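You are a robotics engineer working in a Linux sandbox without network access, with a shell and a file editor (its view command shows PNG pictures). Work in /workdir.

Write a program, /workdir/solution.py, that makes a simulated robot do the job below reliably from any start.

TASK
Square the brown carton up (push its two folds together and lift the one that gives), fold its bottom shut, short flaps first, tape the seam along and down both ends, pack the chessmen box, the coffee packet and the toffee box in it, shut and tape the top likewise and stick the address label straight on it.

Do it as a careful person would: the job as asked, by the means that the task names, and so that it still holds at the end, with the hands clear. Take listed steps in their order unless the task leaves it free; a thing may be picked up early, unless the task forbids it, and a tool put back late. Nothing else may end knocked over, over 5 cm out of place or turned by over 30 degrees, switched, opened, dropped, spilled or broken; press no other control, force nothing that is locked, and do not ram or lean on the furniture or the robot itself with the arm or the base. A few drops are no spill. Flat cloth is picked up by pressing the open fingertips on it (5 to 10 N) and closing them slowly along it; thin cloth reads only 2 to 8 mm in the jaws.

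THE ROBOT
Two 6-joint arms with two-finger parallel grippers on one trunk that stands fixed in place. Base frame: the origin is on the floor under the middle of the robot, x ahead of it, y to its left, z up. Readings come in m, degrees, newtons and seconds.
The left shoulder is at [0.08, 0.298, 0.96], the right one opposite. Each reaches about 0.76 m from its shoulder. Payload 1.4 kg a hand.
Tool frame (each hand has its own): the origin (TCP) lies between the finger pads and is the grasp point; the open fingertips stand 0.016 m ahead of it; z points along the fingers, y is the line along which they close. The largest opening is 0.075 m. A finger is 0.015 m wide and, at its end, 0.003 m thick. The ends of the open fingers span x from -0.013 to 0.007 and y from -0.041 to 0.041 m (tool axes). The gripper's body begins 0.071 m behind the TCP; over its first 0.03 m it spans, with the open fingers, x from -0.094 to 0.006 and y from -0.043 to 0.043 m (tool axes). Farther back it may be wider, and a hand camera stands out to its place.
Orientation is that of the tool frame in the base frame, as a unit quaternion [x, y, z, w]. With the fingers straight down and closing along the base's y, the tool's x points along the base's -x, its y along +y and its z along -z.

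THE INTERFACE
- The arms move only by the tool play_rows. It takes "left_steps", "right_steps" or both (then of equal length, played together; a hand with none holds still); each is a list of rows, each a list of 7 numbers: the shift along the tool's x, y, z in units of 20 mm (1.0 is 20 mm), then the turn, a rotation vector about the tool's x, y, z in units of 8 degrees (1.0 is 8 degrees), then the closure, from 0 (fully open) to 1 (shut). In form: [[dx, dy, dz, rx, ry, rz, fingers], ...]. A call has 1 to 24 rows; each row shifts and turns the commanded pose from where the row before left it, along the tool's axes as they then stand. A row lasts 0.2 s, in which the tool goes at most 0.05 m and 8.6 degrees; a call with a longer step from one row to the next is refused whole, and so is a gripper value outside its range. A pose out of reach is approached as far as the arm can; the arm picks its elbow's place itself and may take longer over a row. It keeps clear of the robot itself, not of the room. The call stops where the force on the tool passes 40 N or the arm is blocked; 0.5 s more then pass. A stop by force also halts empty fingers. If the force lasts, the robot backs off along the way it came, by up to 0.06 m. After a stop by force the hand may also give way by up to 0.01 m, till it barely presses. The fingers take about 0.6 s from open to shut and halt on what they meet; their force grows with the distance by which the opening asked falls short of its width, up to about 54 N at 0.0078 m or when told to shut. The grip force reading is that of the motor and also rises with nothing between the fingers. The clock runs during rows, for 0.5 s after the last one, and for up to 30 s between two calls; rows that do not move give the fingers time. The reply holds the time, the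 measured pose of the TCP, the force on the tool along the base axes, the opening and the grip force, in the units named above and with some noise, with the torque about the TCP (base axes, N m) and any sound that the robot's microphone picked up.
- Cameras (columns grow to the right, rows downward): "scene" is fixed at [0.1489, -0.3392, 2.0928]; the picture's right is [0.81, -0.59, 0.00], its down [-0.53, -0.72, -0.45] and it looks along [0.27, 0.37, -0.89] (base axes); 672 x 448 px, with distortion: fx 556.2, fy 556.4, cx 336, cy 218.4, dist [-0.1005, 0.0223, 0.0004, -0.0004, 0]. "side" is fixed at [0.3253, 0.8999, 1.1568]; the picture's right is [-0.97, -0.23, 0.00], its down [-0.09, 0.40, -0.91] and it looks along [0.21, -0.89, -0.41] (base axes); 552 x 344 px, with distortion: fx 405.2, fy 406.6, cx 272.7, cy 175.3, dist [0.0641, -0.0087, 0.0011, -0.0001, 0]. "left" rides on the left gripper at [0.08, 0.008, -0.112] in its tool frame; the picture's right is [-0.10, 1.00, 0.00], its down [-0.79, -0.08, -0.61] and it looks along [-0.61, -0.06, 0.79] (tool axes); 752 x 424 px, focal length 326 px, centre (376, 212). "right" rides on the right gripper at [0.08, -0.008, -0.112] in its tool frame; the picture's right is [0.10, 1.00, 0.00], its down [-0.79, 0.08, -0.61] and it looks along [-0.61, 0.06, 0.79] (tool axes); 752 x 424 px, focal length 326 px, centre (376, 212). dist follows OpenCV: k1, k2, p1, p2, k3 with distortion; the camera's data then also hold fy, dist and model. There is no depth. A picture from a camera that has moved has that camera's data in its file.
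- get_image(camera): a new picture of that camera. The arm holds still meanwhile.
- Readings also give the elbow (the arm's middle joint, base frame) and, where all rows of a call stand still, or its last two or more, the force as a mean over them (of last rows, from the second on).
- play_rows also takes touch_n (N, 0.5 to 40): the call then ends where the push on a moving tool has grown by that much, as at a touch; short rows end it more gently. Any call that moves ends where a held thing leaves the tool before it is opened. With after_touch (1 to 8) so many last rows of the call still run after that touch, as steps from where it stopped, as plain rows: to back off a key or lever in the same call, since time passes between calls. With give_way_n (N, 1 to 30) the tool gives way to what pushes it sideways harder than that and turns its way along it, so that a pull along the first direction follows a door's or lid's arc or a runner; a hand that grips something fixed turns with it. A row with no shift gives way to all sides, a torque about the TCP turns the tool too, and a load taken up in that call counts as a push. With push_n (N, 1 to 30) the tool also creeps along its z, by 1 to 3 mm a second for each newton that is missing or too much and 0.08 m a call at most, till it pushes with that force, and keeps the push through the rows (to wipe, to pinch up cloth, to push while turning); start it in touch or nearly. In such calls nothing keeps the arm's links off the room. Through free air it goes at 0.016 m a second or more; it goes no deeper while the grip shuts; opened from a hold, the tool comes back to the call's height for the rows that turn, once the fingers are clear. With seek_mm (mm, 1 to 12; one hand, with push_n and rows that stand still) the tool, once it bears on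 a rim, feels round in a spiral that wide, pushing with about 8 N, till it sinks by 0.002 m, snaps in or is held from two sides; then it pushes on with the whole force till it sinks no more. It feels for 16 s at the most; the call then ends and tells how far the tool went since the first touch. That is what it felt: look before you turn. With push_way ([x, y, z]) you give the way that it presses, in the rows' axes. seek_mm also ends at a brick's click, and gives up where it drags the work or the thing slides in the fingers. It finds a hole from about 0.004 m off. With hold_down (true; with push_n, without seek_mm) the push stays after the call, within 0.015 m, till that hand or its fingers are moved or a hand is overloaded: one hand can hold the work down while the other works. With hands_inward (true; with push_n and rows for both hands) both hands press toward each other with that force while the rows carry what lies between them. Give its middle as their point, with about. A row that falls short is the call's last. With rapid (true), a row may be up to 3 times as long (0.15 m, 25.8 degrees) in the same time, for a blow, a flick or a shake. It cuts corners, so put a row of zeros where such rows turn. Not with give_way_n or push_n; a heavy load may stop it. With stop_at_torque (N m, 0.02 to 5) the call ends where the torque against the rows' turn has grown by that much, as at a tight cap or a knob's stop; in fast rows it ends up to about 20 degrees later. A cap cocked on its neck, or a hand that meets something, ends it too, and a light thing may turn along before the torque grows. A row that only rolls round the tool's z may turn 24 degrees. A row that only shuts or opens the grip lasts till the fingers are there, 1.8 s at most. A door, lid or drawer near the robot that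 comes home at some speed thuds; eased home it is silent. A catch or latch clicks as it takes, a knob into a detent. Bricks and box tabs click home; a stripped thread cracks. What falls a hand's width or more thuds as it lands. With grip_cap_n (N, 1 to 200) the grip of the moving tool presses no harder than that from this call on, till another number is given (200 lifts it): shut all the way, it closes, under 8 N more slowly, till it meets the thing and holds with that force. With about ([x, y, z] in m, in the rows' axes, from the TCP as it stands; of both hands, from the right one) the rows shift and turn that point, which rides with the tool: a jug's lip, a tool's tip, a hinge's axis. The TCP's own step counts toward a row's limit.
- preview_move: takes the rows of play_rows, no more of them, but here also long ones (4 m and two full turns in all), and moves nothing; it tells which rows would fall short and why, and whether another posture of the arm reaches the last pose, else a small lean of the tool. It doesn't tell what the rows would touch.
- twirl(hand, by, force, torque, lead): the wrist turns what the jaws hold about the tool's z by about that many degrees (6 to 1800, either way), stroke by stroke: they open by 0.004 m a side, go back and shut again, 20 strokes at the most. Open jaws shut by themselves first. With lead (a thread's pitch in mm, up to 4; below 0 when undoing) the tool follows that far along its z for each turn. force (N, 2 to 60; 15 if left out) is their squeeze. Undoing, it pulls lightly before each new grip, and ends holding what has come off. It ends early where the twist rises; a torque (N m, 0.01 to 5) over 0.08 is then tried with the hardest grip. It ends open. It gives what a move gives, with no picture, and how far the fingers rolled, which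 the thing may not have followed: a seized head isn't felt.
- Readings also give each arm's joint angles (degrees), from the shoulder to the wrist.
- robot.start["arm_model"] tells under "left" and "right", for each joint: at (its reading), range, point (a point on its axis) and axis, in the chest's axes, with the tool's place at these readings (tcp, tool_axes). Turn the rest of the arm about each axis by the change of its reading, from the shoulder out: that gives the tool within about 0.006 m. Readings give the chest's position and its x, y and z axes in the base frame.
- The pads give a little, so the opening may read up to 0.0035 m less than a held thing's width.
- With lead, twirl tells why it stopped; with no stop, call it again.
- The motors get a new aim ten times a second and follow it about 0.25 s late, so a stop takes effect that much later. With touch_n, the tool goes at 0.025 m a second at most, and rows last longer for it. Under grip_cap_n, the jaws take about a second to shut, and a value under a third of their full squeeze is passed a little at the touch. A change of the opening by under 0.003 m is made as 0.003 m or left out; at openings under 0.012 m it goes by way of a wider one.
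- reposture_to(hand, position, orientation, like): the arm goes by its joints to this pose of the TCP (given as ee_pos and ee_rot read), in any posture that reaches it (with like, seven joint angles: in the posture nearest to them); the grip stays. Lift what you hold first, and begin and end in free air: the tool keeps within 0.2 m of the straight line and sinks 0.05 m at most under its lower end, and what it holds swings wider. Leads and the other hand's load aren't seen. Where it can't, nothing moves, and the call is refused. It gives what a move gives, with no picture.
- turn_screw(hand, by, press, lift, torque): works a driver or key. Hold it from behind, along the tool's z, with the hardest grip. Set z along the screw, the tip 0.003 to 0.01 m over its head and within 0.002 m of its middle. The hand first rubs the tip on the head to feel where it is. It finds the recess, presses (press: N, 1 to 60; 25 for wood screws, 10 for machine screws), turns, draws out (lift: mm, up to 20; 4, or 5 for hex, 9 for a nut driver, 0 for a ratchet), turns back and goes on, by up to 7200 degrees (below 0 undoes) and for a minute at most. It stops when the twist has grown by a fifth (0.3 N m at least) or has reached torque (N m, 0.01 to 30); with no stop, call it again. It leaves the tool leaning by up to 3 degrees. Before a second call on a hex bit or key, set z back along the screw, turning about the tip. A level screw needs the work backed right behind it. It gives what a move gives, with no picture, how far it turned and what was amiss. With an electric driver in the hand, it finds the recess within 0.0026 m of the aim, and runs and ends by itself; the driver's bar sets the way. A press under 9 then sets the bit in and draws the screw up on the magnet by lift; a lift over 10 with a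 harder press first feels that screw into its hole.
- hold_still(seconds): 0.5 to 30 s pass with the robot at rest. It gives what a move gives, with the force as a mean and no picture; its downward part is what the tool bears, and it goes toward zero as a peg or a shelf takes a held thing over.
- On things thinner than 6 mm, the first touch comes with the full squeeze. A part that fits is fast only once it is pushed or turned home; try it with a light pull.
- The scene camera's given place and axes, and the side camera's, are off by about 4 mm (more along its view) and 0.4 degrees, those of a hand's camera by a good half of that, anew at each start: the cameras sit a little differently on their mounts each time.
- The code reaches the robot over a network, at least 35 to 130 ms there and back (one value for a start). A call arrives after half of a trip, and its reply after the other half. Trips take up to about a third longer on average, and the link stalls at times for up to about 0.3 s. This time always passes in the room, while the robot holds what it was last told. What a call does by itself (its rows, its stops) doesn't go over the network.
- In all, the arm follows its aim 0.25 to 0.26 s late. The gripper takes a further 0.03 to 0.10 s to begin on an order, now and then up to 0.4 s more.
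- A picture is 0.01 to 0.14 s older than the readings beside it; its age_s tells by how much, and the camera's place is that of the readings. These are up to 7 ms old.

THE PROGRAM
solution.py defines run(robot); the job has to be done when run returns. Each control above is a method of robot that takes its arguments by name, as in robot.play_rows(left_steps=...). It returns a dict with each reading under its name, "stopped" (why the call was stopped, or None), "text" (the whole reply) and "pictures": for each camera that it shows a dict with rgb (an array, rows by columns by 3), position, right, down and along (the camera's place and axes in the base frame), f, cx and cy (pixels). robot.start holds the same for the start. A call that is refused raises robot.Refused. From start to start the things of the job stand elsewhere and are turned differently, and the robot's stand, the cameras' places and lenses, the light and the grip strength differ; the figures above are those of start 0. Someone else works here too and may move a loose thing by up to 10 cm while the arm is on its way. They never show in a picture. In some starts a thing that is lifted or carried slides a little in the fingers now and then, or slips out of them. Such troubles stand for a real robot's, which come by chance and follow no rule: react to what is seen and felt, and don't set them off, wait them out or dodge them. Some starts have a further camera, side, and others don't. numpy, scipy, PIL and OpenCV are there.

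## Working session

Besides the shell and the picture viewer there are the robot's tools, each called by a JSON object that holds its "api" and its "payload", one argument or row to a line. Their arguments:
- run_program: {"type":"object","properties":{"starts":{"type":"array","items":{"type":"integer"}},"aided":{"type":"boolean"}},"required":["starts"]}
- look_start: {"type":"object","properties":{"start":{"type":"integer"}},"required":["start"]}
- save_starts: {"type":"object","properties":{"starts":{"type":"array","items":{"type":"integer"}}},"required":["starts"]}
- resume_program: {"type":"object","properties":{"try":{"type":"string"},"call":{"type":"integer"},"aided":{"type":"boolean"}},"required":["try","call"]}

Start 0 reads:
time: 0.0
left_ee_pos: [0.3279, 0.2658, 0.9907]
left_ee_rot: [0.0, 1.0, 0.003, 0.002]
left_ft_force: [-0.1, 0.1, 0.3]
left_torque: [0.0, -0.01, -0.02]
left_opening: 0.075
left_gripper_force: 0.1
left_joint angles: [6.5, 9.0, 0.0, 92.5, 78.4, 90.4, 6.5]
left_elbow: [0.1208, 0.293, 1.221]
right_ee_pos: [0.2982, -0.3985, 0.9536]
right_ee_rot: [0.001, 1.0, -0.004, -0.002]
right_ft_force: [0.3, -0.7, -1.2]
right_torque: [-0.01, -0.01, 0.02]
right_opening: 0.075
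right_gripper_force: 0.1
right_joint angles: [-19.0, 6.1, 0.0, 104.2, 69.7, 90.4, -18.9]
right_elbow: [0.1059, -0.3159, 1.2231]
chest position: [-0.0001, -0.0, 0.9599]
chest axes: [[1.0, 0.0004, 0.0], [-0.0004, 1.0, 0.0], [0.0, 0.0, 1.0]]
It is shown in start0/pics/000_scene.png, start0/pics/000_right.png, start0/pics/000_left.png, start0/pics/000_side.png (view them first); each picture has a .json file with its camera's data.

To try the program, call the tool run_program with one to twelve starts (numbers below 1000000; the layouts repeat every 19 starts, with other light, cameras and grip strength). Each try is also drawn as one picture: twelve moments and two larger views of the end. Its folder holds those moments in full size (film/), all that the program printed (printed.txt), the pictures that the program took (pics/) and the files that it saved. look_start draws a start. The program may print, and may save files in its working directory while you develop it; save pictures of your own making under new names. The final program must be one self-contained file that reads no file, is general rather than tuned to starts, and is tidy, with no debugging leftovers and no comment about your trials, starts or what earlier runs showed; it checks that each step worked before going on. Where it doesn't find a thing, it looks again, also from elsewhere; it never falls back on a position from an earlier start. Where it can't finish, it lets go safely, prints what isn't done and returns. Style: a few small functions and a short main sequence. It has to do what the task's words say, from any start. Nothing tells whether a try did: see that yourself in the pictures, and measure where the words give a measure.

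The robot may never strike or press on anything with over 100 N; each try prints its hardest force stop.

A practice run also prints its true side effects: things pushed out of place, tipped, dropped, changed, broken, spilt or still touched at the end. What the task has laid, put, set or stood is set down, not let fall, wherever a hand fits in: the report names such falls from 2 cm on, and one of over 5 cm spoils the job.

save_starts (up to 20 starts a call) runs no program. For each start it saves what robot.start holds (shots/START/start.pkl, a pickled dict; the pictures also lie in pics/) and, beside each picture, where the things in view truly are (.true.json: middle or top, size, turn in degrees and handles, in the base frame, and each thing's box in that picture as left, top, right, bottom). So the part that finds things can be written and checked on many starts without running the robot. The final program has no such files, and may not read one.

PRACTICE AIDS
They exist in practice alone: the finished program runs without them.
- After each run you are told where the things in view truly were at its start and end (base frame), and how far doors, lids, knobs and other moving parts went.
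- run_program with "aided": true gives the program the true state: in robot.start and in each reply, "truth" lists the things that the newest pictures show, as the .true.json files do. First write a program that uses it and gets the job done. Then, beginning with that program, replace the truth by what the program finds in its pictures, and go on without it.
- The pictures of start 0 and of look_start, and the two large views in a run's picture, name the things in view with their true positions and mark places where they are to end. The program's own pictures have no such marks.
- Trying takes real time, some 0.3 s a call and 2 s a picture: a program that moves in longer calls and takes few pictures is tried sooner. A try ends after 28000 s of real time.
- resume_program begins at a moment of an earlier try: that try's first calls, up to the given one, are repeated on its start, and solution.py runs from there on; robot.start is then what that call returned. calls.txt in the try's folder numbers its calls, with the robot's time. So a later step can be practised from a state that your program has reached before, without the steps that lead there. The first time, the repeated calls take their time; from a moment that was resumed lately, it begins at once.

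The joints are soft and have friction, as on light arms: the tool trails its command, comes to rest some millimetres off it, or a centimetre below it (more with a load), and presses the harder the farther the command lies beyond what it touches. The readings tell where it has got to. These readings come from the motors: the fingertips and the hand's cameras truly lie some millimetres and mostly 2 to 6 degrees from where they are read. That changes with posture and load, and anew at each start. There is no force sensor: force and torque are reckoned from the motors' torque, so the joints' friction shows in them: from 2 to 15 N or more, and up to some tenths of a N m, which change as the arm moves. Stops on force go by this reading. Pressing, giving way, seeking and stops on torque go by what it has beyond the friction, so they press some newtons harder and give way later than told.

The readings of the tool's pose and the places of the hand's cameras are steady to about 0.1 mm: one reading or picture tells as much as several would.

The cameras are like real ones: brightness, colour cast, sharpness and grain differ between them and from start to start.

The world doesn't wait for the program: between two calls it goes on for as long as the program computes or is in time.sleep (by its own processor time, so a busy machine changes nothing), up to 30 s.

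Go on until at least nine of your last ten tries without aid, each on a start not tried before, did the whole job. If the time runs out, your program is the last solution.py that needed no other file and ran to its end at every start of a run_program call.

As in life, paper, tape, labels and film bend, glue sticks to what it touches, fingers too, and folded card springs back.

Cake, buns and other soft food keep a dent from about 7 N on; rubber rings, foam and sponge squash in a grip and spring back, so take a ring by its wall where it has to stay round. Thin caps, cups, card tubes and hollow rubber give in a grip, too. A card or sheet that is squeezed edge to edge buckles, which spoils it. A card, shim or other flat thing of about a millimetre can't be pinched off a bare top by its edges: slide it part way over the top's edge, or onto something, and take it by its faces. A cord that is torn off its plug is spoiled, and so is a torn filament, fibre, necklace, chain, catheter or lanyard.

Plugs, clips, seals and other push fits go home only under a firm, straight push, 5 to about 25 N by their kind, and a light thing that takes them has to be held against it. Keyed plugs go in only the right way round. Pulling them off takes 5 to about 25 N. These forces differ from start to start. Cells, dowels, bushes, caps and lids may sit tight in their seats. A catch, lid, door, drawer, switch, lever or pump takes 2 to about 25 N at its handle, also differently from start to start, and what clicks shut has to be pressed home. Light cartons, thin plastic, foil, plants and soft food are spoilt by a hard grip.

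```bash
cd /workdir; ls -laR . | head -50; cat start0/pics/*.json; nproc; free -g; python3 -c "import cv2, scipy, numpy; print(cv2.__version__, scipy.__version__, numpy.__version__)"
```

```text
.:
total 16
drwxr-xr-x  4 agent agent 4096 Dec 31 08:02 .
drwxr-xr-x 22 root  root  4096 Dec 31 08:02 ..
drwxr-xr-x  2 agent agent 4096 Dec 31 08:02 pics
drwxr-xr-x  3 agent agent 4096 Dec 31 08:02 start0

./pics:
total 8
drwxr-xr-x 2 agent agent 4096 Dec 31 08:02 .
drwxr-xr-x 4 agent agent 4096 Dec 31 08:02 ..

./start0:
total 12
drwxr-xr-x 3 agent agent 4096 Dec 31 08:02 .
drwxr-xr-x 4 agent agent 4096 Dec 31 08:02 ..
drwxr-xr-x 2 agent agent 4096 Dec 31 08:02 pics

./start0/pics:
total 1676
drwxr-xr-x 2 agent agent   4096 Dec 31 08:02 .
drwxr-xr-x 3 agent agent   4096 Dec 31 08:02 ..
-rw-r--r-- 1 agent agent    199 Jan  1  1970 000_left.json
-rw-r--r-- 1 agent agent 427136 Jan  1  1970 000_left.png
-rw-r--r-- 1 agent agent    200 Jan  1  1970 000_right.json
-rw-r--r-- 1 agent agent 469606 Jan  1  1970 000_right.png
-rw-r--r-- 1 agent agent    277 Jan  1  1970 000_scene.json
-rw-r--r-- 1 agent agent 464163 Jan  1  1970 000_scene.png
-rw-r--r-- 1 agent agent    275 Jan  1  1970 000_side.json
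-rw-r--r-- 1 agent agent 322914 Jan  1  1970 000_side.png
{"position": [0.2479, 0.2727, 1.1028], "right": [0.0978, 0.9952, 0.0056], "down": [0.7848, -0.0806, 0.6144], "along": [0.6119, -0.0557, -0.7889], "f": 326.3, "cx": 376.0, "cy": 212.0, "age_s": 0.044}{"position": [0.2184, -0.4057, 1.0659], "right": [-0.0951, 0.9955, -0.0076], "down": [0.7889, 0.0799, 0.6093], "along": [0.6071, 0.0519, -0.7929], "f": 326.3, "cx": 376.0, "cy": 212.0, "age_s": 0.048}{"position": [0.1489, -0.3392, 2.0928], "right": [0.8051, -0.5932, 0.0], "down": [-0.5287, -0.7176, -0.4534], "along": [0.269, 0.3651, -0.8913], "f": 556.2, "cx": 336.0, "cy": 218.4, "fy": 556.4, "dist": [-0.1005, 0.0223, 0.0004, -0.0004, 0], "model": "radial", "age_s": 0.043}{"position": [0.3253, 0.8999, 1.1568], "right": [-0.9741, -0.2263, 0.0], "down": [-0.0929, 0.4, -0.9118], "along": [0.2064, -0.8881, -0.4106], "f": 405.2, "cx": 272.7, "cy": 175.3, "fy": 406.6, "dist": [0.0641, -0.0087, 0.0011, -0.0001, 0], "model": "radial", "age_s": 0.048}2
               total        used        free      shared  buff/cache   available
Mem:               3           0           3           0           0           3
Swap:              0           0           0
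4.12.0 1.16.1 2.3.5
```

View /workdir/start0/pics/000_scene.png

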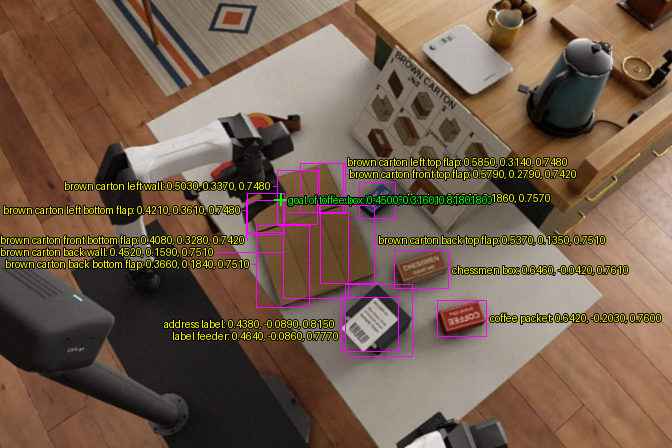

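View /workdir/start0/pics/000_right.png

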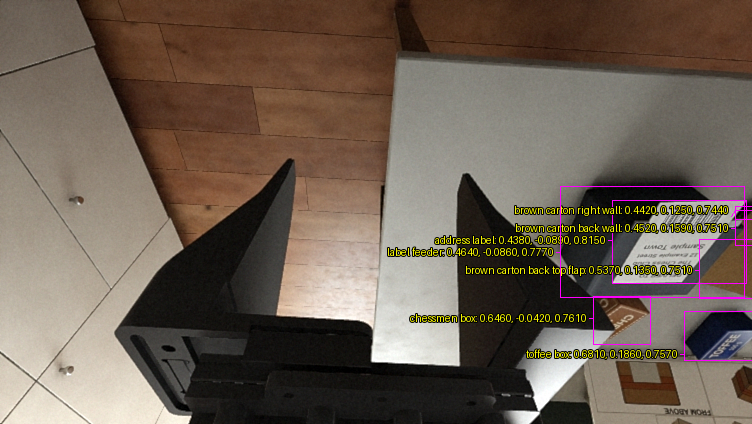

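View /workdir/start0/pics/000_left.png

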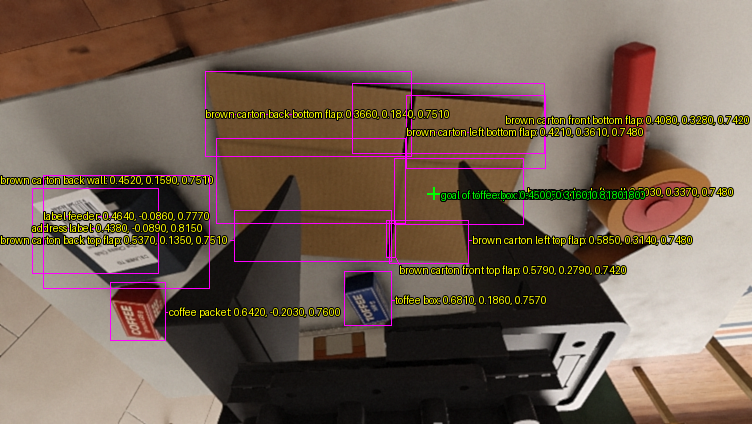

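View /workdir/start0/pics/000_side.png

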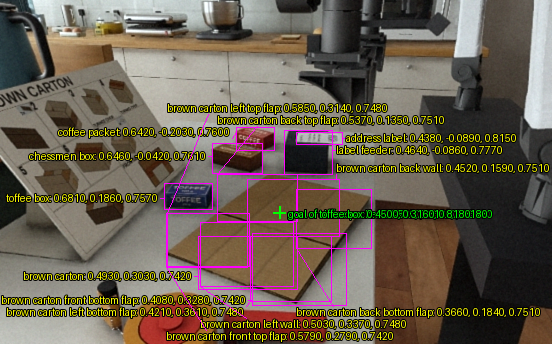

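{"api": "save_starts", "payload": {
  "starts": [0,1,2,3,4,5,6,7,8,9,10,11,12,13,14,15,16,17,18]
}}

```text
shots/0: start.pkl, pics/000_scene.true.json, pics/000_right.true.json, pics/000_left.true.json, pics/000_side.true.json
shots/1: start.pkl, pics/000_scene.true.json, pics/000_right.true.json, pics/000_left.true.json, pics/000_side.true.json
shots/2: start.pkl, pics/000_scene.true.json, pics/000_right.true.json, pics/000_left.true.json, pics/000_side.true.json
shots/3: start.pkl, pics/000_scene.true.json, pics/000_right.true.json, pics/000_left.true.json, pics/000_side.true.json
shots/4: start.pkl, pics/000_scene.true.json, pics/000_right.true.json, pics/000_left.true.json, pics/000_side.true.json
shots/5: start.pkl, pics/000_scene.true.json, pics/000_right.true.json, pics/000_left.true.json, pics/000_side.true.json
shots/6: start.pkl, pics/000_scene.true.json, pics/000_right.true.json, pics/000_left.true.json, pics/000_side.true.json
shots/7: start.pkl, pics/000_scene.true.json, pics/000_right.true.json, pics/000_left.true.json, pics/000_side.true.json
shots/8: start.pkl, pics/000_scene.true.json, pics/000_right.true.json, pics/000_left.true.json, pics/000_side.true.json
shots/9: start.pkl, pics/000_scene.true.json, pics/000_right.true.json, pics/000_left.true.json, pics/000_side.true.json
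shots/10: start.pkl, pics/000_scene.true.json, pics/000_right.true.json, pics/000_left.true.json, pics/000_side.true.json
shots/11: start.pkl, pics/000_scene.true.json, pics/000_right.true.json, pics/000_left.true.json, pics/000_side.true.json
shots/12: start.pkl, pics/000_scene.true.json, pics/000_right.true.json, pics/000_left.true.json, pics/000_side.true.json
shots/13: start.pkl, pics/000_scene.true.json, pics/000_right.true.json, pics/000_left.true.json, pics/000_side.true.json
shots/14: start.pkl, pics/000_scene.true.json, pics/000_right.true.json, pics/000_left.true.json, pics/000_side.true.json
shots/15: start.pkl, pics/000_scene.true.json, pics/000_right.true.json, pics/000_left.true.json, pics/000_side.true.json
shots/16: start.pkl, pics/000_scene.true.json, pics/000_right.true.json, pics/000_left.true.json, pics/000_side.true.json
shots/17: start.pkl, pics/000_scene.true.json, pics/000_right.true.json, pics/000_left.true.json, pics/000_side.true.json
shots/18: start.pkl, pics/000_scene.true.json, pics/000_right.true.json, pics/000_left.true.json, pics/000_side.true.json
```

```bash
cd /workdir; ls shots/0 shots/0/pics; cat shots/0/pics/000_scene.true.json; echo; cat shots/0/pics/000_left.true.json; python3 -c "
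import pickle
s=pickle.load(open('shots/0/start.pkl','rb'))
for k,v in s.items():
    if k!='pictures': print(k, v)
print({k:{a:b for a,b in v.items() if a!='rgb'} for k,v in s['pictures'].items()})
"
```

```text
shots/0:
pics
start.pkl

shots/0/pics:
000_left.json
000_left.png
000_left.true.json
000_right.json
000_right.png
000_right.true.json
000_scene.json
000_scene.png
000_scene.true.json
000_side.json
000_side.png
000_side.true.json
{"time_s": 0.0, "things": [{"name": "brown carton", "centre": [0.493, 0.303, 0.742], "size": [0.22, 0.101, 0.004], "yaw": -106.0, "tilt": 0, "foot_top_z": [0.74, 0.743]}, {"name": "chessmen box", "centre": [0.646, -0.042, 0.761], "size": [0.125, 0.055, 0.042], "yaw": -18.0, "tilt": 0, "foot_top_z": [0.74, 0.782], "box": [394, 250, 448, 288]}, {"name": "brown carton inside", "top": [0.45, 0.316, 0.818], "size": [0.208, 0.138], "yaw": -106.0}, {"name": "coffee packet", "centre": [0.642, -0.203, 0.76], "size": [0.105, 0.056, 0.04], "yaw": 158.0, "tilt": 0, "foot_top_z": [0.74, 0.78], "box": [437, 300, 486, 336]}, {"name": "toffee box", "centre": [0.681, 0.186, 0.757], "size": [0.09, 0.05, 0.034], "yaw": -172.0, "tilt": 0, "foot_top_z": [0.74, 0.774], "box": [359, 182, 395, 218]}, {"name": "address label", "centre": [0.438, -0.089, 0.815], "size": [0.076, 0.114, 0.0], "yaw": -84.0, "tilt": 0, "foot_top_z": [0.814, 0.816], "box": [341, 297, 398, 351]}, {"name": "brown carton back bottom flap", "centre": [0.366, 0.184, 0.751], "handles": [[0.328, 0.158, 0.751]], "moves": "turns", "axis": [-0.28, -0.96, 0.0], "pivot": [0.403, 0.173, 0.751], "now": 0.0, "shut_open": [90.0, 0.0], "box": [256, 225, 309, 307]}, {"name": "brown carton front bottom flap", "centre": [0.408, 0.328, 0.742], "handles": [[0.389, 0.371, 0.742]], "moves": "turns", "axis":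 [0.28, 0.96, 0.0], "pivot": [0.445, 0.317, 0.742], "now": 0.0, "shut_open": [90.0, 0.0], "box": [246, 200, 283, 234]}, {"name": "brown carton left bottom flap", "centre": [0.421, 0.361, 0.748], "handles": [[0.386, 0.346, 0.749]], "moves": "turns", "axis": [-0.28, -0.96, 0.03], "pivot": [0.458, 0.35, 0.748], "now": 0.0, "shut_open": [90.0, 0.0], "box": [247, 193, 284, 232]}, {"name": "brown carton back wall", "centre": [0.452, 0.159, 0.751], "moves": "turns", "axis": [-0.96, 0.28, 0.0], "pivot": [0.421, 0.054, 0.749], "now": 178.0, "shut_open": [90.0, 0.0], "box": [283, 212, 348, 298]}, {"name": "brown carton right wall", "centre": [0.442, 0.125, 0.744], "moves": "turns", "axis": [-0.96, 0.28, 0.0], "pivot": [0.463, 0.198, 0.743], "now": 2.0, "shut_open": [90.0, 0.0]}, {"name": "brown carton left wall", "centre": [0.503, 0.337, 0.748], "moves": "turns", "axis": [-0.96, 0.28, 0.0], "pivot": [0.482, 0.265, 0.749], "now": 2.0, "shut_open": [90.0, 0.0], "box": [277, 170, 317, 224]}, {"name": "brown carton back top flap", "centre": [0.537, 0.135, 0.751], "handles": [[0.566, 0.127, 0.751]], "moves": "turns", "axis": [0.28, 0.96, 0.0], "pivot": [0.5, 0.145, 0.751], "now": 0.0, "shut_open": [90.0, 0.0], "box": [320, 205, 374, 283]}, {"name": "brown carton front top flap", "centre": [0.579, 0.279, 0.742], "handles": [[0.607, 0.271, 0.742]], "moves": "turns", "axis": [-0.28, -0.96, 0.0], "pivot": [0.542, 0.289, 0.742], "now": 0.0, "shut_open": [90.0, 0.0], "box": [319, 163, 345, 213]}, {"name": "brown carton left top flap", "centre": [0.585, 0.314, 0.748], "handles": [[0.613, 0.305, 0.748]], "moves": "turns", "axis": [0.28, 0.96, -0.03], "pivot": [0.548, 0.324, 0.748], "now": 0.0, "shut_open": [90.0, 0.0], "box": [300, 163, 343, 212]}, {"name": "label feeder", "centre": [0.464, -0.086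, 0.777], "size": [0.12, 0.118, 0.075], "yaw": -84.0, "tilt": 0, "foot_top_z": [0.74, 0.815], "box": [345, 284, 412, 356]}]}
{"time_s": 0.0, "things": [{"name": "brown carton", "centre": [0.493, 0.303, 0.742], "size": [0.22, 0.101, 0.004], "yaw": -106.0, "tilt": 0, "foot_top_z": [0.74, 0.743]}, {"name": "chessmen box", "centre": [0.646, -0.042, 0.761], "size": [0.125, 0.055, 0.042], "yaw": -18.0, "tilt": 0, "foot_top_z": [0.74, 0.782]}, {"name": "brown carton inside", "top": [0.45, 0.316, 0.818], "size": [0.208, 0.138], "yaw": -106.0}, {"name": "coffee packet", "centre": [0.642, -0.203, 0.76], "size": [0.105, 0.056, 0.04], "yaw": 158.0, "tilt": 0, "foot_top_z": [0.74, 0.78], "box": [110, 282, 165, 340]}, {"name": "toffee box", "centre": [0.681, 0.186, 0.757], "size": [0.09, 0.05, 0.034], "yaw": -172.0, "tilt": 0, "foot_top_z": [0.74, 0.774], "box": [344, 271, 391, 325]}, {"name": "address label", "centre": [0.438, -0.089, 0.815], "size": [0.076, 0.114, 0.0], "yaw": -84.0, "tilt": 0, "foot_top_z": [0.814, 0.816], "box": [32, 188, 158, 273]}, {"name": "brown carton back bottom flap", "centre": [0.366, 0.184, 0.751], "handles": [[0.328, 0.158, 0.751]], "moves": "turns", "axis": [-0.28, -0.96, 0.0], "pivot": [0.403, 0.173, 0.751], "now": 0.0, "shut_open": [90.0, 0.0], "box": [205, 71, 411, 156]}, {"name": "brown carton front bottom flap", "centre": [0.408, 0.328, 0.742], "handles": [[0.389, 0.371, 0.742]], "moves": "turns", "axis": [0.28, 0.96, 0.0], "pivot": [0.445, 0.317, 0.742], "now": 0.0, "shut_open": [90.0, 0.0], "box": [352, 83, 544, 153]}, {"name": "brown carton left bottom flap", "centre": [0.421, 0.361, 0.748], "handles": [[0.386, 0.346, 0.749]], "moves": "turns", "axis": [-0.28, -0.96, 0.03], "pivot": [0.458, 0.35, 0.748], "now": 0.0, "shut_open": [90.0, 0.0], "box":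 [406, 95, 545, 168]}, {"name": "brown carton back wall", "centre": [0.452, 0.159, 0.751], "moves": "turns", "axis": [-0.96, 0.28, 0.0], "pivot": [0.421, 0.054, 0.749], "now": 178.0, "shut_open": [90.0, 0.0], "box": [216, 138, 405, 223]}, {"name": "brown carton right wall", "centre": [0.442, 0.125, 0.744], "moves": "turns", "axis": [-0.96, 0.28, 0.0], "pivot": [0.463, 0.198, 0.743], "now": 2.0, "shut_open": [90.0, 0.0]}, {"name": "brown carton left wall", "centre": [0.503, 0.337, 0.748], "moves": "turns", "axis": [-0.96, 0.28, 0.0], "pivot": [0.482, 0.265, 0.749], "now": 2.0, "shut_open": [90.0, 0.0], "box": [394, 158, 523, 224]}, {"name": "brown carton back top flap", "centre": [0.537, 0.135, 0.751], "handles": [[0.566, 0.127, 0.751]], "moves": "turns", "axis": [0.28, 0.96, 0.0], "pivot": [0.5, 0.145, 0.751], "now": 0.0, "shut_open": [90.0, 0.0], "box": [234, 210, 391, 261]}, {"name": "brown carton front top flap", "centre": [0.579, 0.279, 0.742], "handles": [[0.607, 0.271, 0.742]], "moves": "turns", "axis": [-0.28, -0.96, 0.0], "pivot": [0.542, 0.289, 0.742], "now": 0.0, "shut_open": [90.0, 0.0], "box": [386, 220, 395, 257]}, {"name": "brown carton left top flap", "centre": [0.585, 0.314, 0.748], "handles": [[0.613, 0.305, 0.748]], "moves": "turns", "axis": [0.28, 0.96, -0.03], "pivot": [0.548, 0.324, 0.748], "now": 0.0, "shut_open": [90.0, 0.0], "box": [389, 220, 468, 263]}, {"name": "label feeder", "centre": [0.464, -0.086, 0.777], "size": [0.12, 0.118, 0.075], "yaw": -84.0, "tilt": 0, "foot_top_z": [0.74, 0.815], "box": [43, 175, 209, 288]}]}stopped None
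text time: 0.0
left_ee_pos: [0.3279, 0.2658, 0.9907]
left_ee_rot: [0.0, 1.0, 0.003, 0.002]
left_ft_force: [-0.1, 0.1, 0.3]
left_torque: [0.0, -0.01, -0.02]
left_opening: 0.075
left_gripper_force: 0.1
left_joint angles: [6.5, 9.0, 0.0, 92.5, 78.4, 90.4, 6.5]
left_elbow: [0.1208, 0.293, 1.221]
right_ee_pos: [0.2982, -0.3985, 0.9536]
right_ee_rot: [0.001, 1.0, -0.004, -0.002]
right_ft_force: [0.3, -0.7, -1.2]
right_torque: [-0.01, -0.01, 0.02]
right_opening: 0.075
right_gripper_force: 0.1
right_joint angles: [-19.0, 6.1, 0.0, 104.2, 69.7, 90.4, -18.9]
right_elbow: [0.1059, -0.3159, 1.2231]
chest position: [-0.0001, -0.0, 0.9599]
chest axes: [[1.0, 0.0004, 0.0], [-0.0004, 1.0, 0.0], [0.0, 0.0, 1.0]]
time 0.0
left_ee_pos [0.3279, 0.2658, 0.9907]
left_ee_rot [0.0, 1.0, 0.003, 0.002]
left_ft_force [-0.1, 0.1, 0.3]
left_torque [0.0, -0.01, -0.02]
left_opening 0.075
left_gripper_force 0.1
left_joint angles [6.5, 9.0, 0.0, 92.5, 78.4, 90.4, 6.5]
left_elbow [0.1208, 0.293, 1.221]
right_ee_pos [0.2982, -0.3985, 0.9536]
right_ee_rot [0.001, 1.0, -0.004, -0.002]
right_ft_force [0.3, -0.7, -1.2]
right_torque [-0.01, -0.01, 0.02]
right_opening 0.075
right_gripper_force 0.1
right_joint angles [-19.0, 6.1, 0.0, 104.2, 69.7, 90.4, -18.9]
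right_elbow [0.1059, -0.3159, 1.2231]
chest position [-0.0001, -0.0, 0.9599]
chest axes [[1.0, 0.0004, 0.0], [-0.0004, 1.0, 0.0], [0.0, 0.0, 1.0]]
arm_model {'left': {'at': [6.47, 8.97, 0.0, 92.49, 78.38, 90.37, 6.45], 'range': [[-148.0, 173.0], [-88.0, 118.0], [0.0, 0.0], [2.0, 175.0], [-88.0, 88.0], [2.0, 178.0], [-118.0, 118.0]], 'point': [[0.06, 0.3, -0.0409], [0.0799, 0.2977, 0.0], [0.0799, 0.2977, 0.0], [0.1208, 0.2931, 0.2608], [0.3712, 0.2647, 0.2709], [0.4107, 0.2602, 0.197], [0.3715, 0.2649, 0.1616]], 'axis': [[0.0, 0.0, -1.0], [0.1127, 0.9936, 0.0], [0.0, 0.0, 0.0], [0.1127, 0.9936, 0.0], [0.1127, 0.9936, 0.0], [0.9936, -0.1127, 0.0029], [-0.0036, -0.0061, 1.0]], 'slides': [False, False, False, False, False, False, False], 'tcp': [0.328, 0.2657, 0.0305], 'tool_axes': [[-1.0, 0.0003, -0.0036], [0.0003, 1.0, 0.0061], [0.0036, 0.0061, -1.0]]}, 'right': {'at': [-19.01, 6.11, 0.0, 104.2, 69.72, 90.44, -18.88], 'range': [[-148.0, 173.0], [-88.0, 118.0], [0.0, 0.0], [2.0, 175.0], [-88.0, 88.0], [2.0, 178.0], [-118.0, 118.0]], 'point': [[0.06, -0.3, -0.0409], [0.0789, -0.3065, 0.0], [0.0789, -0.3065, 0.0], [0.1055, -0.3156, 0.2625], [0.3424, -0.3972, 0.2337], [0.3797, -0.4101, 0.1597], [0.3423, -0.3975, 0.1244]], 'axis': [[0.0, 0.0, 1.0], [0.3257, 0.9455, 0.0], [0.0, 0.0, 0.0], [0.3257, 0.9455, 0.0], [0.3257, 0.9455, 0.0], [-0.9455, 0.3257, 0.0004], [-0.0029, -0.0072, -1.0]], 'slides': [False, False, False, False, False, False, False], 'tcp': [0.2979, -0.3984, -0.0064], 'tool_axes': [[-1.0, 0.0021, 0.0029], [0.0021, 1.0, -0.0072], [-0.0029, -0.0072, -1.0]]}}
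{'scene': {'position': array([ 0.1489, -0.3392,  2.0928]), 'right': array([ 0.8051, -0.5932,  0.    ]), 'down': array([-0.5287, -0.7176, -0.4534]), 'along': array([ 0.269 ,  0.3651, -0.8913]), 'f': 556.2, 'cx': 336.0, 'cy': 218.4, 'fy': 556.4, 'dist': array([-0.1005,  0.0223,  0.0004, -0.0004,  0.    ]), 'model': 'radial', 'age_s': 0.043}, 'right': {'position': array([ 0.2184, -0.4057,  1.0659]), 'right': array([-0.0951,  0.9955, -0.0076]), 'down': array([0.7889, 0.0799, 0.6093]), 'along': array([ 0.6071,  0.0519, -0.7929]), 'f': 326.3, 'cx': 376.0, 'cy': 212.0, 'age_s': 0.048}, 'left': {'position': array([0.2479, 0.2727, 1.1028]), 'right': array([0.0978, 0.9952, 0.0056]), 'down': array([ 0.7848, -0.0806,  0.6144]), 'along': array([ 0.6119, -0.0557, -0.7889]), 'f': 326.3, 'cx': 376.0, 'cy': 212.0, 'age_s': 0.044}, 'side': {'position': array([0.3253, 0.8999, 1.1568]), 'right': array([-0.9741, -0.2263,  0.    ]), 'down': array([-0.0929,  0.4   , -0.9118]), 'along': array([ 0.2064, -0.8881, -0.4106]), 'f': 405.2, 'cx': 272.7, 'cy': 175.3, 'fy': 406.6, 'dist': array([ 0.0641, -0.0087,  0.0011, -0.0001,  0.    ]), 'model': 'radial', 'age_s': 0.048}}
```

```bash
cd /workdir; mkdir -p tools v; cat > tools/mont.py <<'E'
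import sys, cv2, numpy as np
def mont(files, out, cols=3, scale=1.0, crop=None):
    ims=[]
    for f in files:
        im=cv2.imread(f) if isinstance(f,str) else f
        if crop: im=im[crop[1]:crop[3],crop[0]:crop[2]]
        im=cv2.resize(im,None,fx=scale,fy=scale,interpolation=cv2.INTER_CUBIC if scale>1 else cv2.INTER_AREA)
        if isinstance(f,str): cv2.putText(im,f[-28:],(3,12),0,0.4,(0,255,255),1)
        ims.append(im)
    h=max(i.shape[0] for i in ims); w=max(i.shape[1] for i in ims)
    rows=(len(ims)+cols-1)//cols
    M=np.zeros((rows*h,cols*w,3),np.uint8)
    for k,i in enumerate(ims):
        M[k//cols*h:k//cols*h+i.shape[0],k%cols*w:k%cols*w+i.shape[1]]=i
    cv2.imwrite(out,M)
if __name__=='__main__':
    out=sys.argv[1]; cols=int(sys.argv[2]); scale=float(sys.argv[3])
    crop=None; a=sys.argv[4:]
    if ',' in a[0]: crop=[int(x) for x in a[0].split(',')]; a=a[1:]
    mont(a,out,cols,scale,crop)
E
python3 tools/mont.py v/a.png 3 1 shots/{1,2,3,4,5,6}/pics/000_scene.png
python3 - <<'E'
import json,pickle
for s in range(19):
    T={}
    for c in ['scene','left','right','side']:
        try:
            for t in json.load(open(f'shots/{s}/pics/000_{c}.true.json'))['things']: T[t['name']]=t
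        except Exception as e: print('no',c)
    st=pickle.load(open(f'shots/{s}/start.pkl','rb'))
    print(s, list(st['pictures']), st['chest position'], st['pictures']['scene']['position'], st['pictures']['scene']['rgb'].shape, st['pictures']['scene']['f'])
    for n,t in T.items():
        if 'flap' in n or 'wall' in n: continue
        print('   ',n,t.get('centre',t.get('top')),t['size'],t['yaw'])
E
```

```text
0 ['scene', 'right', 'left', 'side'] [-0.0001, -0.0, 0.9599] [ 0.1489 -0.3392  2.0928] (448, 672, 3) 556.2
    brown carton [0.493, 0.303, 0.742] [0.22, 0.101, 0.004] -106.0
    chessmen box [0.646, -0.042, 0.761] [0.125, 0.055, 0.042] -18.0
    brown carton inside [0.45, 0.316, 0.818] [0.208, 0.138] -106.0
    coffee packet [0.642, -0.203, 0.76] [0.105, 0.056, 0.04] 158.0
    toffee box [0.681, 0.186, 0.757] [0.09, 0.05, 0.034] -172.0
    address label [0.438, -0.089, 0.815] [0.076, 0.114, 0.0] -84.0
    label feeder [0.464, -0.086, 0.777] [0.12, 0.118, 0.075] -84.0
1 ['scene', 'right', 'left', 'side'] [-0.0001, 0.0001, 0.96] [0.6357 0.0027 1.7301] (448, 672, 3) 465.6
    brown carton [0.392, 0.188, 0.742] [0.22, 0.101, 0.004] -102.0
    chessmen box [0.379, -0.135, 0.761] [0.125, 0.055, 0.042] -167.0
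    brown carton inside [0.349, 0.197, 0.818] [0.208, 0.138] -102.0
    coffee packet [0.606, -0.16, 0.76] [0.105, 0.056, 0.04] 125.0
    toffee box [0.546, 0.026, 0.757] [0.09, 0.05, 0.034] -64.0
    address label [0.371, -0.307, 0.815] [0.076, 0.114, 0.0] -82.0
2 ['scene', 'right', 'left', 'side'] [0.0001, 0.0001, 0.9601] [ 0.6887 -0.1341  1.7776] (448, 672, 3) 364.8
    brown carton [0.425, 0.188, 0.742] [0.22, 0.101, 0.004] -109.0
    chessmen box [0.546, -0.163, 0.761] [0.125, 0.055, 0.042] -128.0
    brown carton inside [0.383, 0.202, 0.818] [0.208, 0.138] -109.0
    coffee packet [0.624, -0.369, 0.76] [0.105, 0.056, 0.04] 175.0
    toffee box [0.6, 0.11, 0.757] [0.09, 0.05, 0.034] -96.0
    address label [0.309, -0.162, 0.815] [0.076, 0.114, 0.0] -92.0
3 ['scene', 'right', 'left', 'side'] [-0.0001, 0.0, 0.9601] [ 0.2341 -0.1176  1.7863] (448, 672, 3) 514.2
    brown carton [0.431, 0.234, 0.742] [0.22, 0.101, 0.004] -87.0
    chessmen box [0.481, -0.118, 0.761] [0.125, 0.055, 0.042] -4.0
    brown carton inside [0.387, 0.231, 0.818] [0.208, 0.138] -87.0
    coffee packet [0.539, -0.246, 0.76] [0.105, 0.056, 0.04] -29.0
    toffee box [0.281, -0.108, 0.757] [0.09, 0.05, 0.034] 12.0
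    address label [0.356, -0.275, 0.815] [0.076, 0.114, 0.0] -88.0
    label feeder [0.382, -0.274, 0.777] [0.12, 0.118, 0.075] -88.0
4 ['scene', 'right', 'left', 'side'] [-0.0001, -0.0001, 0.9601] [ 0.1154 -0.1812  1.8073] (448, 672, 3) 481.8
    brown carton [0.325, 0.24, 0.742] [0.22, 0.101, 0.004] -90.0
    chessmen box [0.47, -0.14, 0.761] [0.125, 0.055, 0.042] 0.0
    brown carton inside [0.28, 0.24, 0.818] [0.208, 0.138] -90.0
    coffee packet [0.452, -0.257, 0.76] [0.105, 0.056, 0.04] 89.0
    toffee box [0.553, -0.035, 0.757] [0.09, 0.05, 0.034] 98.0
    address label [0.255, -0.205, 0.815] [0.076, 0.114, 0.0] -90.0
    label feeder [0.281, -0.205, 0.777] [0.12, 0.118, 0.075] -90.0
5 ['scene', 'right', 'left', 'side'] [0.0001, -0.0001, 0.96] [ 0.1821 -0.1229  1.8267] (448, 672, 3) 400.9
    brown carton [0.331, 0.289, 0.742] [0.22, 0.101, 0.004] -113.0
    chessmen box [0.564, -0.133, 0.761] [0.125, 0.055, 0.042] 157.0
    brown carton inside [0.29, 0.306, 0.818] [0.208, 0.138] -113.0
    coffee packet [0.321, -0.343, 0.76] [0.105, 0.056, 0.04] -177.0
    toffee box [0.531, -0.004, 0.757] [0.09, 0.05, 0.034] -156.0
    address label [0.313, -0.091, 0.815] [0.076, 0.114, 0.0] -98.0
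    label feeder [0.339, -0.094, 0.777] [0.12, 0.118, 0.075] -98.0
    red tape gun [0.366, 0.519, 0.769] [0.307, 0.125, 0.058] 5.0
6 ['scene', 'right', 'left', 'side'] [0.0002, -0.0, 0.96] [ 0.1782 -0.1524  1.8034] (448, 672, 3) 379.1
    brown carton [0.425, 0.29, 0.742] [0.22, 0.101, 0.004] -90.0
    chessmen box [0.52, -0.074, 0.761] [0.125, 0.055, 0.042] -93.0
    brown carton inside [0.38, 0.29, 0.818] [0.208, 0.138] -90.0
    coffee packet [0.557, -0.246, 0.76] [0.105, 0.056, 0.04] 148.0
    toffee box [0.608, 0.238, 0.757] [0.09, 0.05, 0.034] 69.0
    address label [0.355, -0.155, 0.815] [0.076, 0.114, 0.0] -90.0
    label feeder [0.381, -0.155, 0.777] [0.12, 0.118, 0.075] -90.0
7 ['scene', 'right', 'left', 'side'] [0.0001, 0.0, 0.9601] [ 0.1605 -0.1858  1.7611] (448, 672, 3) 371.9
    brown carton [0.311, 0.161, 0.742] [0.22, 0.101, 0.004] -43.0
    chessmen box [0.506, -0.302, 0.761] [0.125, 0.055, 0.042] -9.0
    brown carton inside [0.28, 0.129, 0.818] [0.208, 0.138] -43.0
    coffee packet [0.605, -0.117, 0.76] [0.105, 0.056, 0.04] -26.0
    toffee box [0.466, -0.136, 0.757] [0.09, 0.05, 0.034] -14.0
    address label [0.257, -0.204, 0.815] [0.076, 0.114, 0.0] -85.0
    label feeder [0.283, -0.202, 0.777] [0.12, 0.118, 0.075] -85.0
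    leaflet [0.694, 0.161, 0.873] [0.42, 0.193, 0.265] -87.0
8 ['scene', 'right', 'left', 'side'] [0.0001, -0.0, 0.96] [ 0.6885 -0.0774  1.824 ] (448, 672, 3) 481.6
    brown carton [0.545, 0.235, 0.742] [0.22, 0.101, 0.004] -107.0
    chessmen box [0.688, -0.228, 0.761] [0.125, 0.055, 0.042] 63.0
    brown carton inside [0.502, 0.248, 0.818] [0.208, 0.138] -107.0
    coffee packet [0.535, -0.287, 0.76] [0.105, 0.056, 0.04] -176.0
    toffee box [0.671, 0.063, 0.757] [0.09, 0.05, 0.034] 94.0
    address label [0.444, -0.13, 0.815] [0.076, 0.114, 0.0] -82.0
    label feeder [0.47, -0.126, 0.777] [0.12, 0.118, 0.075] -82.0
9 ['scene', 'right', 'left', 'side'] [0.0, -0.0002, 0.96] [ 0.2427 -0.1414  1.7765] (448, 672, 3) 466.4
    brown carton [0.375, 0.19, 0.742] [0.22, 0.101, 0.004] -90.0
    chessmen box [0.55, -0.141, 0.761] [0.125, 0.055, 0.042] 102.0
    brown carton inside [0.33, 0.19, 0.818] [0.208, 0.138] -90.0
    coffee packet [0.464, -0.29, 0.76] [0.105, 0.056, 0.04] -82.0
    toffee box [0.575, 0.021, 0.757] [0.09, 0.05, 0.034] -106.0
    address label [0.305, -0.255, 0.815] [0.076, 0.114, 0.0] -90.0
    label feeder [0.331, -0.255, 0.777] [0.12, 0.118, 0.075] -90.0
10 ['scene', 'right', 'left', 'side'] [0.0, 0.0001, 0.9599] [ 0.4495 -0.1193  1.8848] (448, 672, 3) 440.8
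    brown carton [0.387, 0.3, 0.742] [0.22, 0.101, 0.004] -86.0
    chessmen box [0.609, 0.174, 0.761] [0.125, 0.055, 0.042] -97.0
    brown carton inside [0.343, 0.297, 0.818] [0.208, 0.138] -86.0
    coffee packet [0.342, -0.224, 0.76] [0.105, 0.056, 0.04] 165.0
    toffee box [0.606, -0.026, 0.757] [0.09, 0.05, 0.034] -44.0
    address label [0.446, -0.039, 0.815] [0.076, 0.114, 0.0] -87.0
    label feeder [0.471, -0.037, 0.777] [0.12, 0.118, 0.075] -87.0
    red tape gun [0.544, 0.538, 0.769] [0.307, 0.125, 0.058] -5.0
11 ['scene', 'right', 'left', 'side'] [-0.0001, -0.0001, 0.96] [ 0.3401 -0.2901  1.7916] (448, 672, 3) 516.6
    brown carton [0.525, 0.29, 0.742] [0.22, 0.101, 0.004] -90.0
    chessmen box [0.776, -0.11, 0.761] [0.125, 0.055, 0.042] -76.0
    brown carton inside [0.48, 0.29, 0.818] [0.208, 0.138] -90.0
    coffee packet [0.633, -0.195, 0.76] [0.105, 0.056, 0.04] -89.0
    toffee box [0.748, 0.07, 0.757] [0.09, 0.05, 0.034] -9.0
    address label [0.455, -0.155, 0.815] [0.076, 0.114, 0.0] -90.0
    label feeder [0.481, -0.155, 0.777] [0.12, 0.118, 0.075] -90.0
12 ['scene', 'right', 'left', 'side'] [-0.0, -0.0001, 0.96] [ 0.2742 -0.2792  1.7971] (448, 672, 3) 512.5
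    brown carton [0.475, 0.29, 0.742] [0.22, 0.101, 0.004] -90.0
    chessmen box [0.583, -0.146, 0.761] [0.125, 0.055, 0.042] -99.0
    brown carton inside [0.43, 0.29, 0.818] [0.208, 0.138] -90.0
    coffee packet [0.706, -0.194, 0.76] [0.105, 0.056, 0.04] 79.0
    toffee box [0.708, -0.083, 0.757] [0.09, 0.05, 0.034] -9.0
    address label [0.405, -0.155, 0.815] [0.076, 0.114, 0.0] -90.0
13 ['scene', 'right', 'left', 'side'] [0.0, -0.0002, 0.9603] [ 0.0889 -0.1408  1.7964] (448, 672, 3) 421.0
    brown carton [0.458, 0.29, 0.742] [0.22, 0.101, 0.004] -99.0
    chessmen box [0.437, -0.001, 0.761] [0.125, 0.055, 0.042] 173.0
    brown carton inside [0.414, 0.297, 0.818] [0.208, 0.138] -99.0
    coffee packet [0.569, -0.125, 0.76] [0.105, 0.056, 0.04] 24.0
    toffee box [0.449, -0.171, 0.757] [0.09, 0.05, 0.034] 67.0
    address label [0.256, -0.09, 0.815] [0.076, 0.114, 0.0] -79.0
    label feeder [0.281, -0.085, 0.777] [0.12, 0.118, 0.075] -79.0
14 ['scene', 'right', 'left', 'side'] [0.0002, -0.0002, 0.96] [ 0.1702 -0.0746  1.7736] (448, 672, 3) 540.9
    chessmen box [0.469, -0.153, 0.761] [0.125, 0.055, 0.042] 91.0
    brown carton inside [0.313, 0.205, 0.818] [0.208, 0.138] -103.0
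    coffee packet [0.48, -0.323, 0.76] [0.105, 0.056, 0.04] 38.0
    toffee box [0.509, 0.021, 0.757] [0.09, 0.05, 0.034] -3.0
    address label [0.23, -0.177, 0.815] [0.076, 0.114, 0.0] -94.0
    label feeder [0.256, -0.178, 0.777] [0.12, 0.118, 0.075] -94.0
15 ['scene', 'right', 'left', 'side'] [0.0001, 0.0, 0.9602] [ 0.2442 -0.0965  1.8363] (448, 672, 3) 415.2
    brown carton [0.361, 0.16, 0.742] [0.22, 0.101, 0.004] -94.0
    chessmen box [0.568, -0.094, 0.761] [0.125, 0.055, 0.042] 19.0
    brown carton inside [0.316, 0.163, 0.818] [0.208, 0.138] -94.0
    coffee packet [0.734, -0.145, 0.76] [0.105, 0.056, 0.04] -36.0
    toffee box [0.624, 0.149, 0.757] [0.09, 0.05, 0.034] 42.0
    address label [0.431, -0.261, 0.815] [0.076, 0.114, 0.0] -95.0
16 ['scene', 'right', 'left', 'side'] [0.0001, -0.0, 0.9599] [0.7455 0.0205 2.1335] (448, 672, 3) 556.2
    brown carton [0.425, 0.19, 0.742] [0.22, 0.101, 0.004] -90.0
    chessmen box [0.528, -0.234, 0.761] [0.125, 0.055, 0.042] 90.0
    brown carton inside [0.38, 0.19, 0.818] [0.208, 0.138] -90.0
    coffee packet [0.655, -0.317, 0.76] [0.105, 0.056, 0.04] -19.0
    toffee box [0.601, 0.009, 0.757] [0.09, 0.05, 0.034] 64.0
    address label [0.355, -0.255, 0.815] [0.076, 0.114, 0.0] -90.0
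17 ['scene', 'right', 'left', 'side'] [-0.0, 0.0001, 0.96] [4.8290e-01 6.0000e-04 1.8574e+00] (448, 672, 3) 403.6
    brown carton [0.382, 0.293, 0.742] [0.22, 0.101, 0.004] -80.0
    chessmen box [0.572, -0.091, 0.761] [0.125, 0.055, 0.042] 110.0
    brown carton inside [0.338, 0.285, 0.818] [0.208, 0.138] -80.0
    coffee packet [0.538, -0.286, 0.76] [0.105, 0.056, 0.04] -136.0
    toffee box [0.618, 0.232, 0.757] [0.09, 0.05, 0.034] 152.0
    address label [0.374, -0.084, 0.815] [0.076, 0.114, 0.0] -121.0
    label feeder [0.396, -0.097, 0.777] [0.12, 0.118, 0.075] -121.0
18 ['scene', 'right', 'left', 'side'] [-0.0, -0.0001, 0.96] [ 0.2181 -0.2291  1.7664] (448, 672, 3) 523.8
    brown carton [0.437, 0.249, 0.742] [0.22, 0.101, 0.004] -103.0
    chessmen box [0.671, 0.142, 0.761] [0.125, 0.055, 0.042] 169.0
    brown carton inside [0.393, 0.259, 0.818] [0.208, 0.138] -103.0
    coffee packet [0.688, -0.078, 0.76] [0.105, 0.056, 0.04] 83.0
    toffee box [0.59, -0.15, 0.757] [0.09, 0.05, 0.034] -128.0
    address label [0.387, -0.135, 0.815] [0.076, 0.114, 0.0] -58.0
    label feeder [0.409, -0.121, 0.777] [0.12, 0.118, 0.075] -58.0
```

View /workdir/v/a.png

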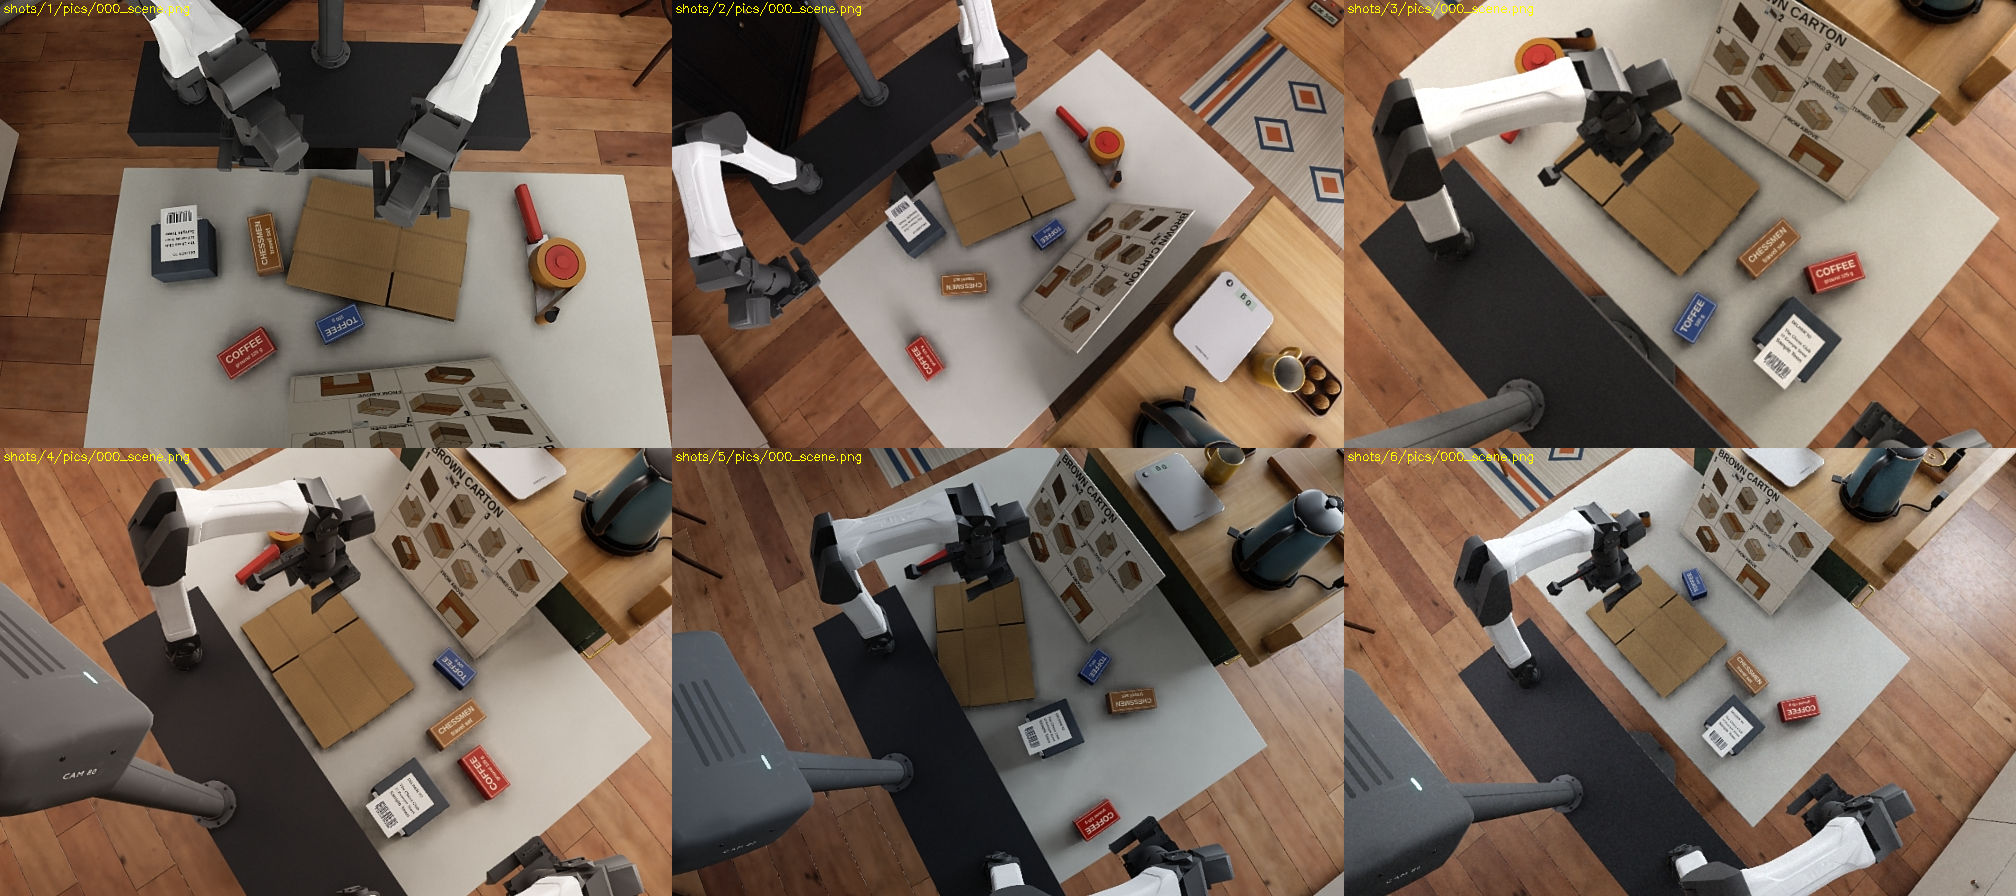

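```bash
cd /workdir; cat > tools/common.py <<'E'
import json,pickle,numpy as np,cv2,glob,os
def loadpic(png):
    d=json.load(open(png[:-4]+'.json'))
    d={k:(np.array(v) if isinstance(v,list) else v) for k,v in d.items()}
    d['rgb']=cv2.imread(png)[:,:,::-1].copy()
    return d
def project(pic,P):
    P=np.asarray(P,float); d=P-pic['position']
    z=d@pic['along']; x=d@pic['right']/z; y=d@pic['down']/z
    if 'dist' in pic and pic['dist'] is not None:
        k1,k2,p1,p2,k3=pic['dist']; r=x*x+y*y; g=1+k1*r+k2*r*r+k3*r**3
        x,y=x*g+2*p1*x*y+p2*(r+2*x*x), y*g+p1*(r+2*y*y)+2*p2*x*y
    uv=np.stack([pic['cx']+pic['f']*x, pic['cy']+pic.get('fy',pic['f'])*y],-1)
    uv[z<=0.01]=-1e4
    return uv
def plane(pic,o,u,v,w,h,res):
    j,i=np.meshgrid(np.arange(w),np.arange(h))
    P=np.asarray(o)+j[...,None]*res*np.asarray(u)+i[...,None]*res*np.asarray(v)
    uv=project(pic,P).astype(np.float32)
    return cv2.remap(pic['rgb'],uv[...,0],uv[...,1],cv2.INTER_CUBIC)
def top(pic,z=0.745,res=0.003,x=(0.1,1.0),y=(-0.6,0.8)):
    return plane(pic,[x[1],y[1],z],[0,-1,0],[-1,0,0],int((y[1]-y[0])/res),int((x[1]-x[0])/res),res)
E
python3 - <<'E'
import sys; sys.path.insert(0,'tools')
from common import *; from mont import mont
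ims=[]
for s in range(19):
    st=pickle.load(open(f'shots/{s}/start.pkl','rb'))
    im=top(st['pictures']['scene'])[:,:,::-1].copy()
    for x in (0.2,0.4,0.6,0.8):
        for y in (-0.4,-0.2,0,0.2,0.4,0.6): cv2.circle(im,(int((0.8-y)/0.003),int((1-x)/0.003)),1,(0,255,0),-1)
    cv2.putText(im,str(s),(5,20),0,0.7,(0,255,255),2); ims.append(im)
mont(ims,'v/a.png',4)
mont(['shots/3/pics/000_scene.png'],'v/b.png',1,4,[330,0,620,210])
E
```

```text
(no output)
```

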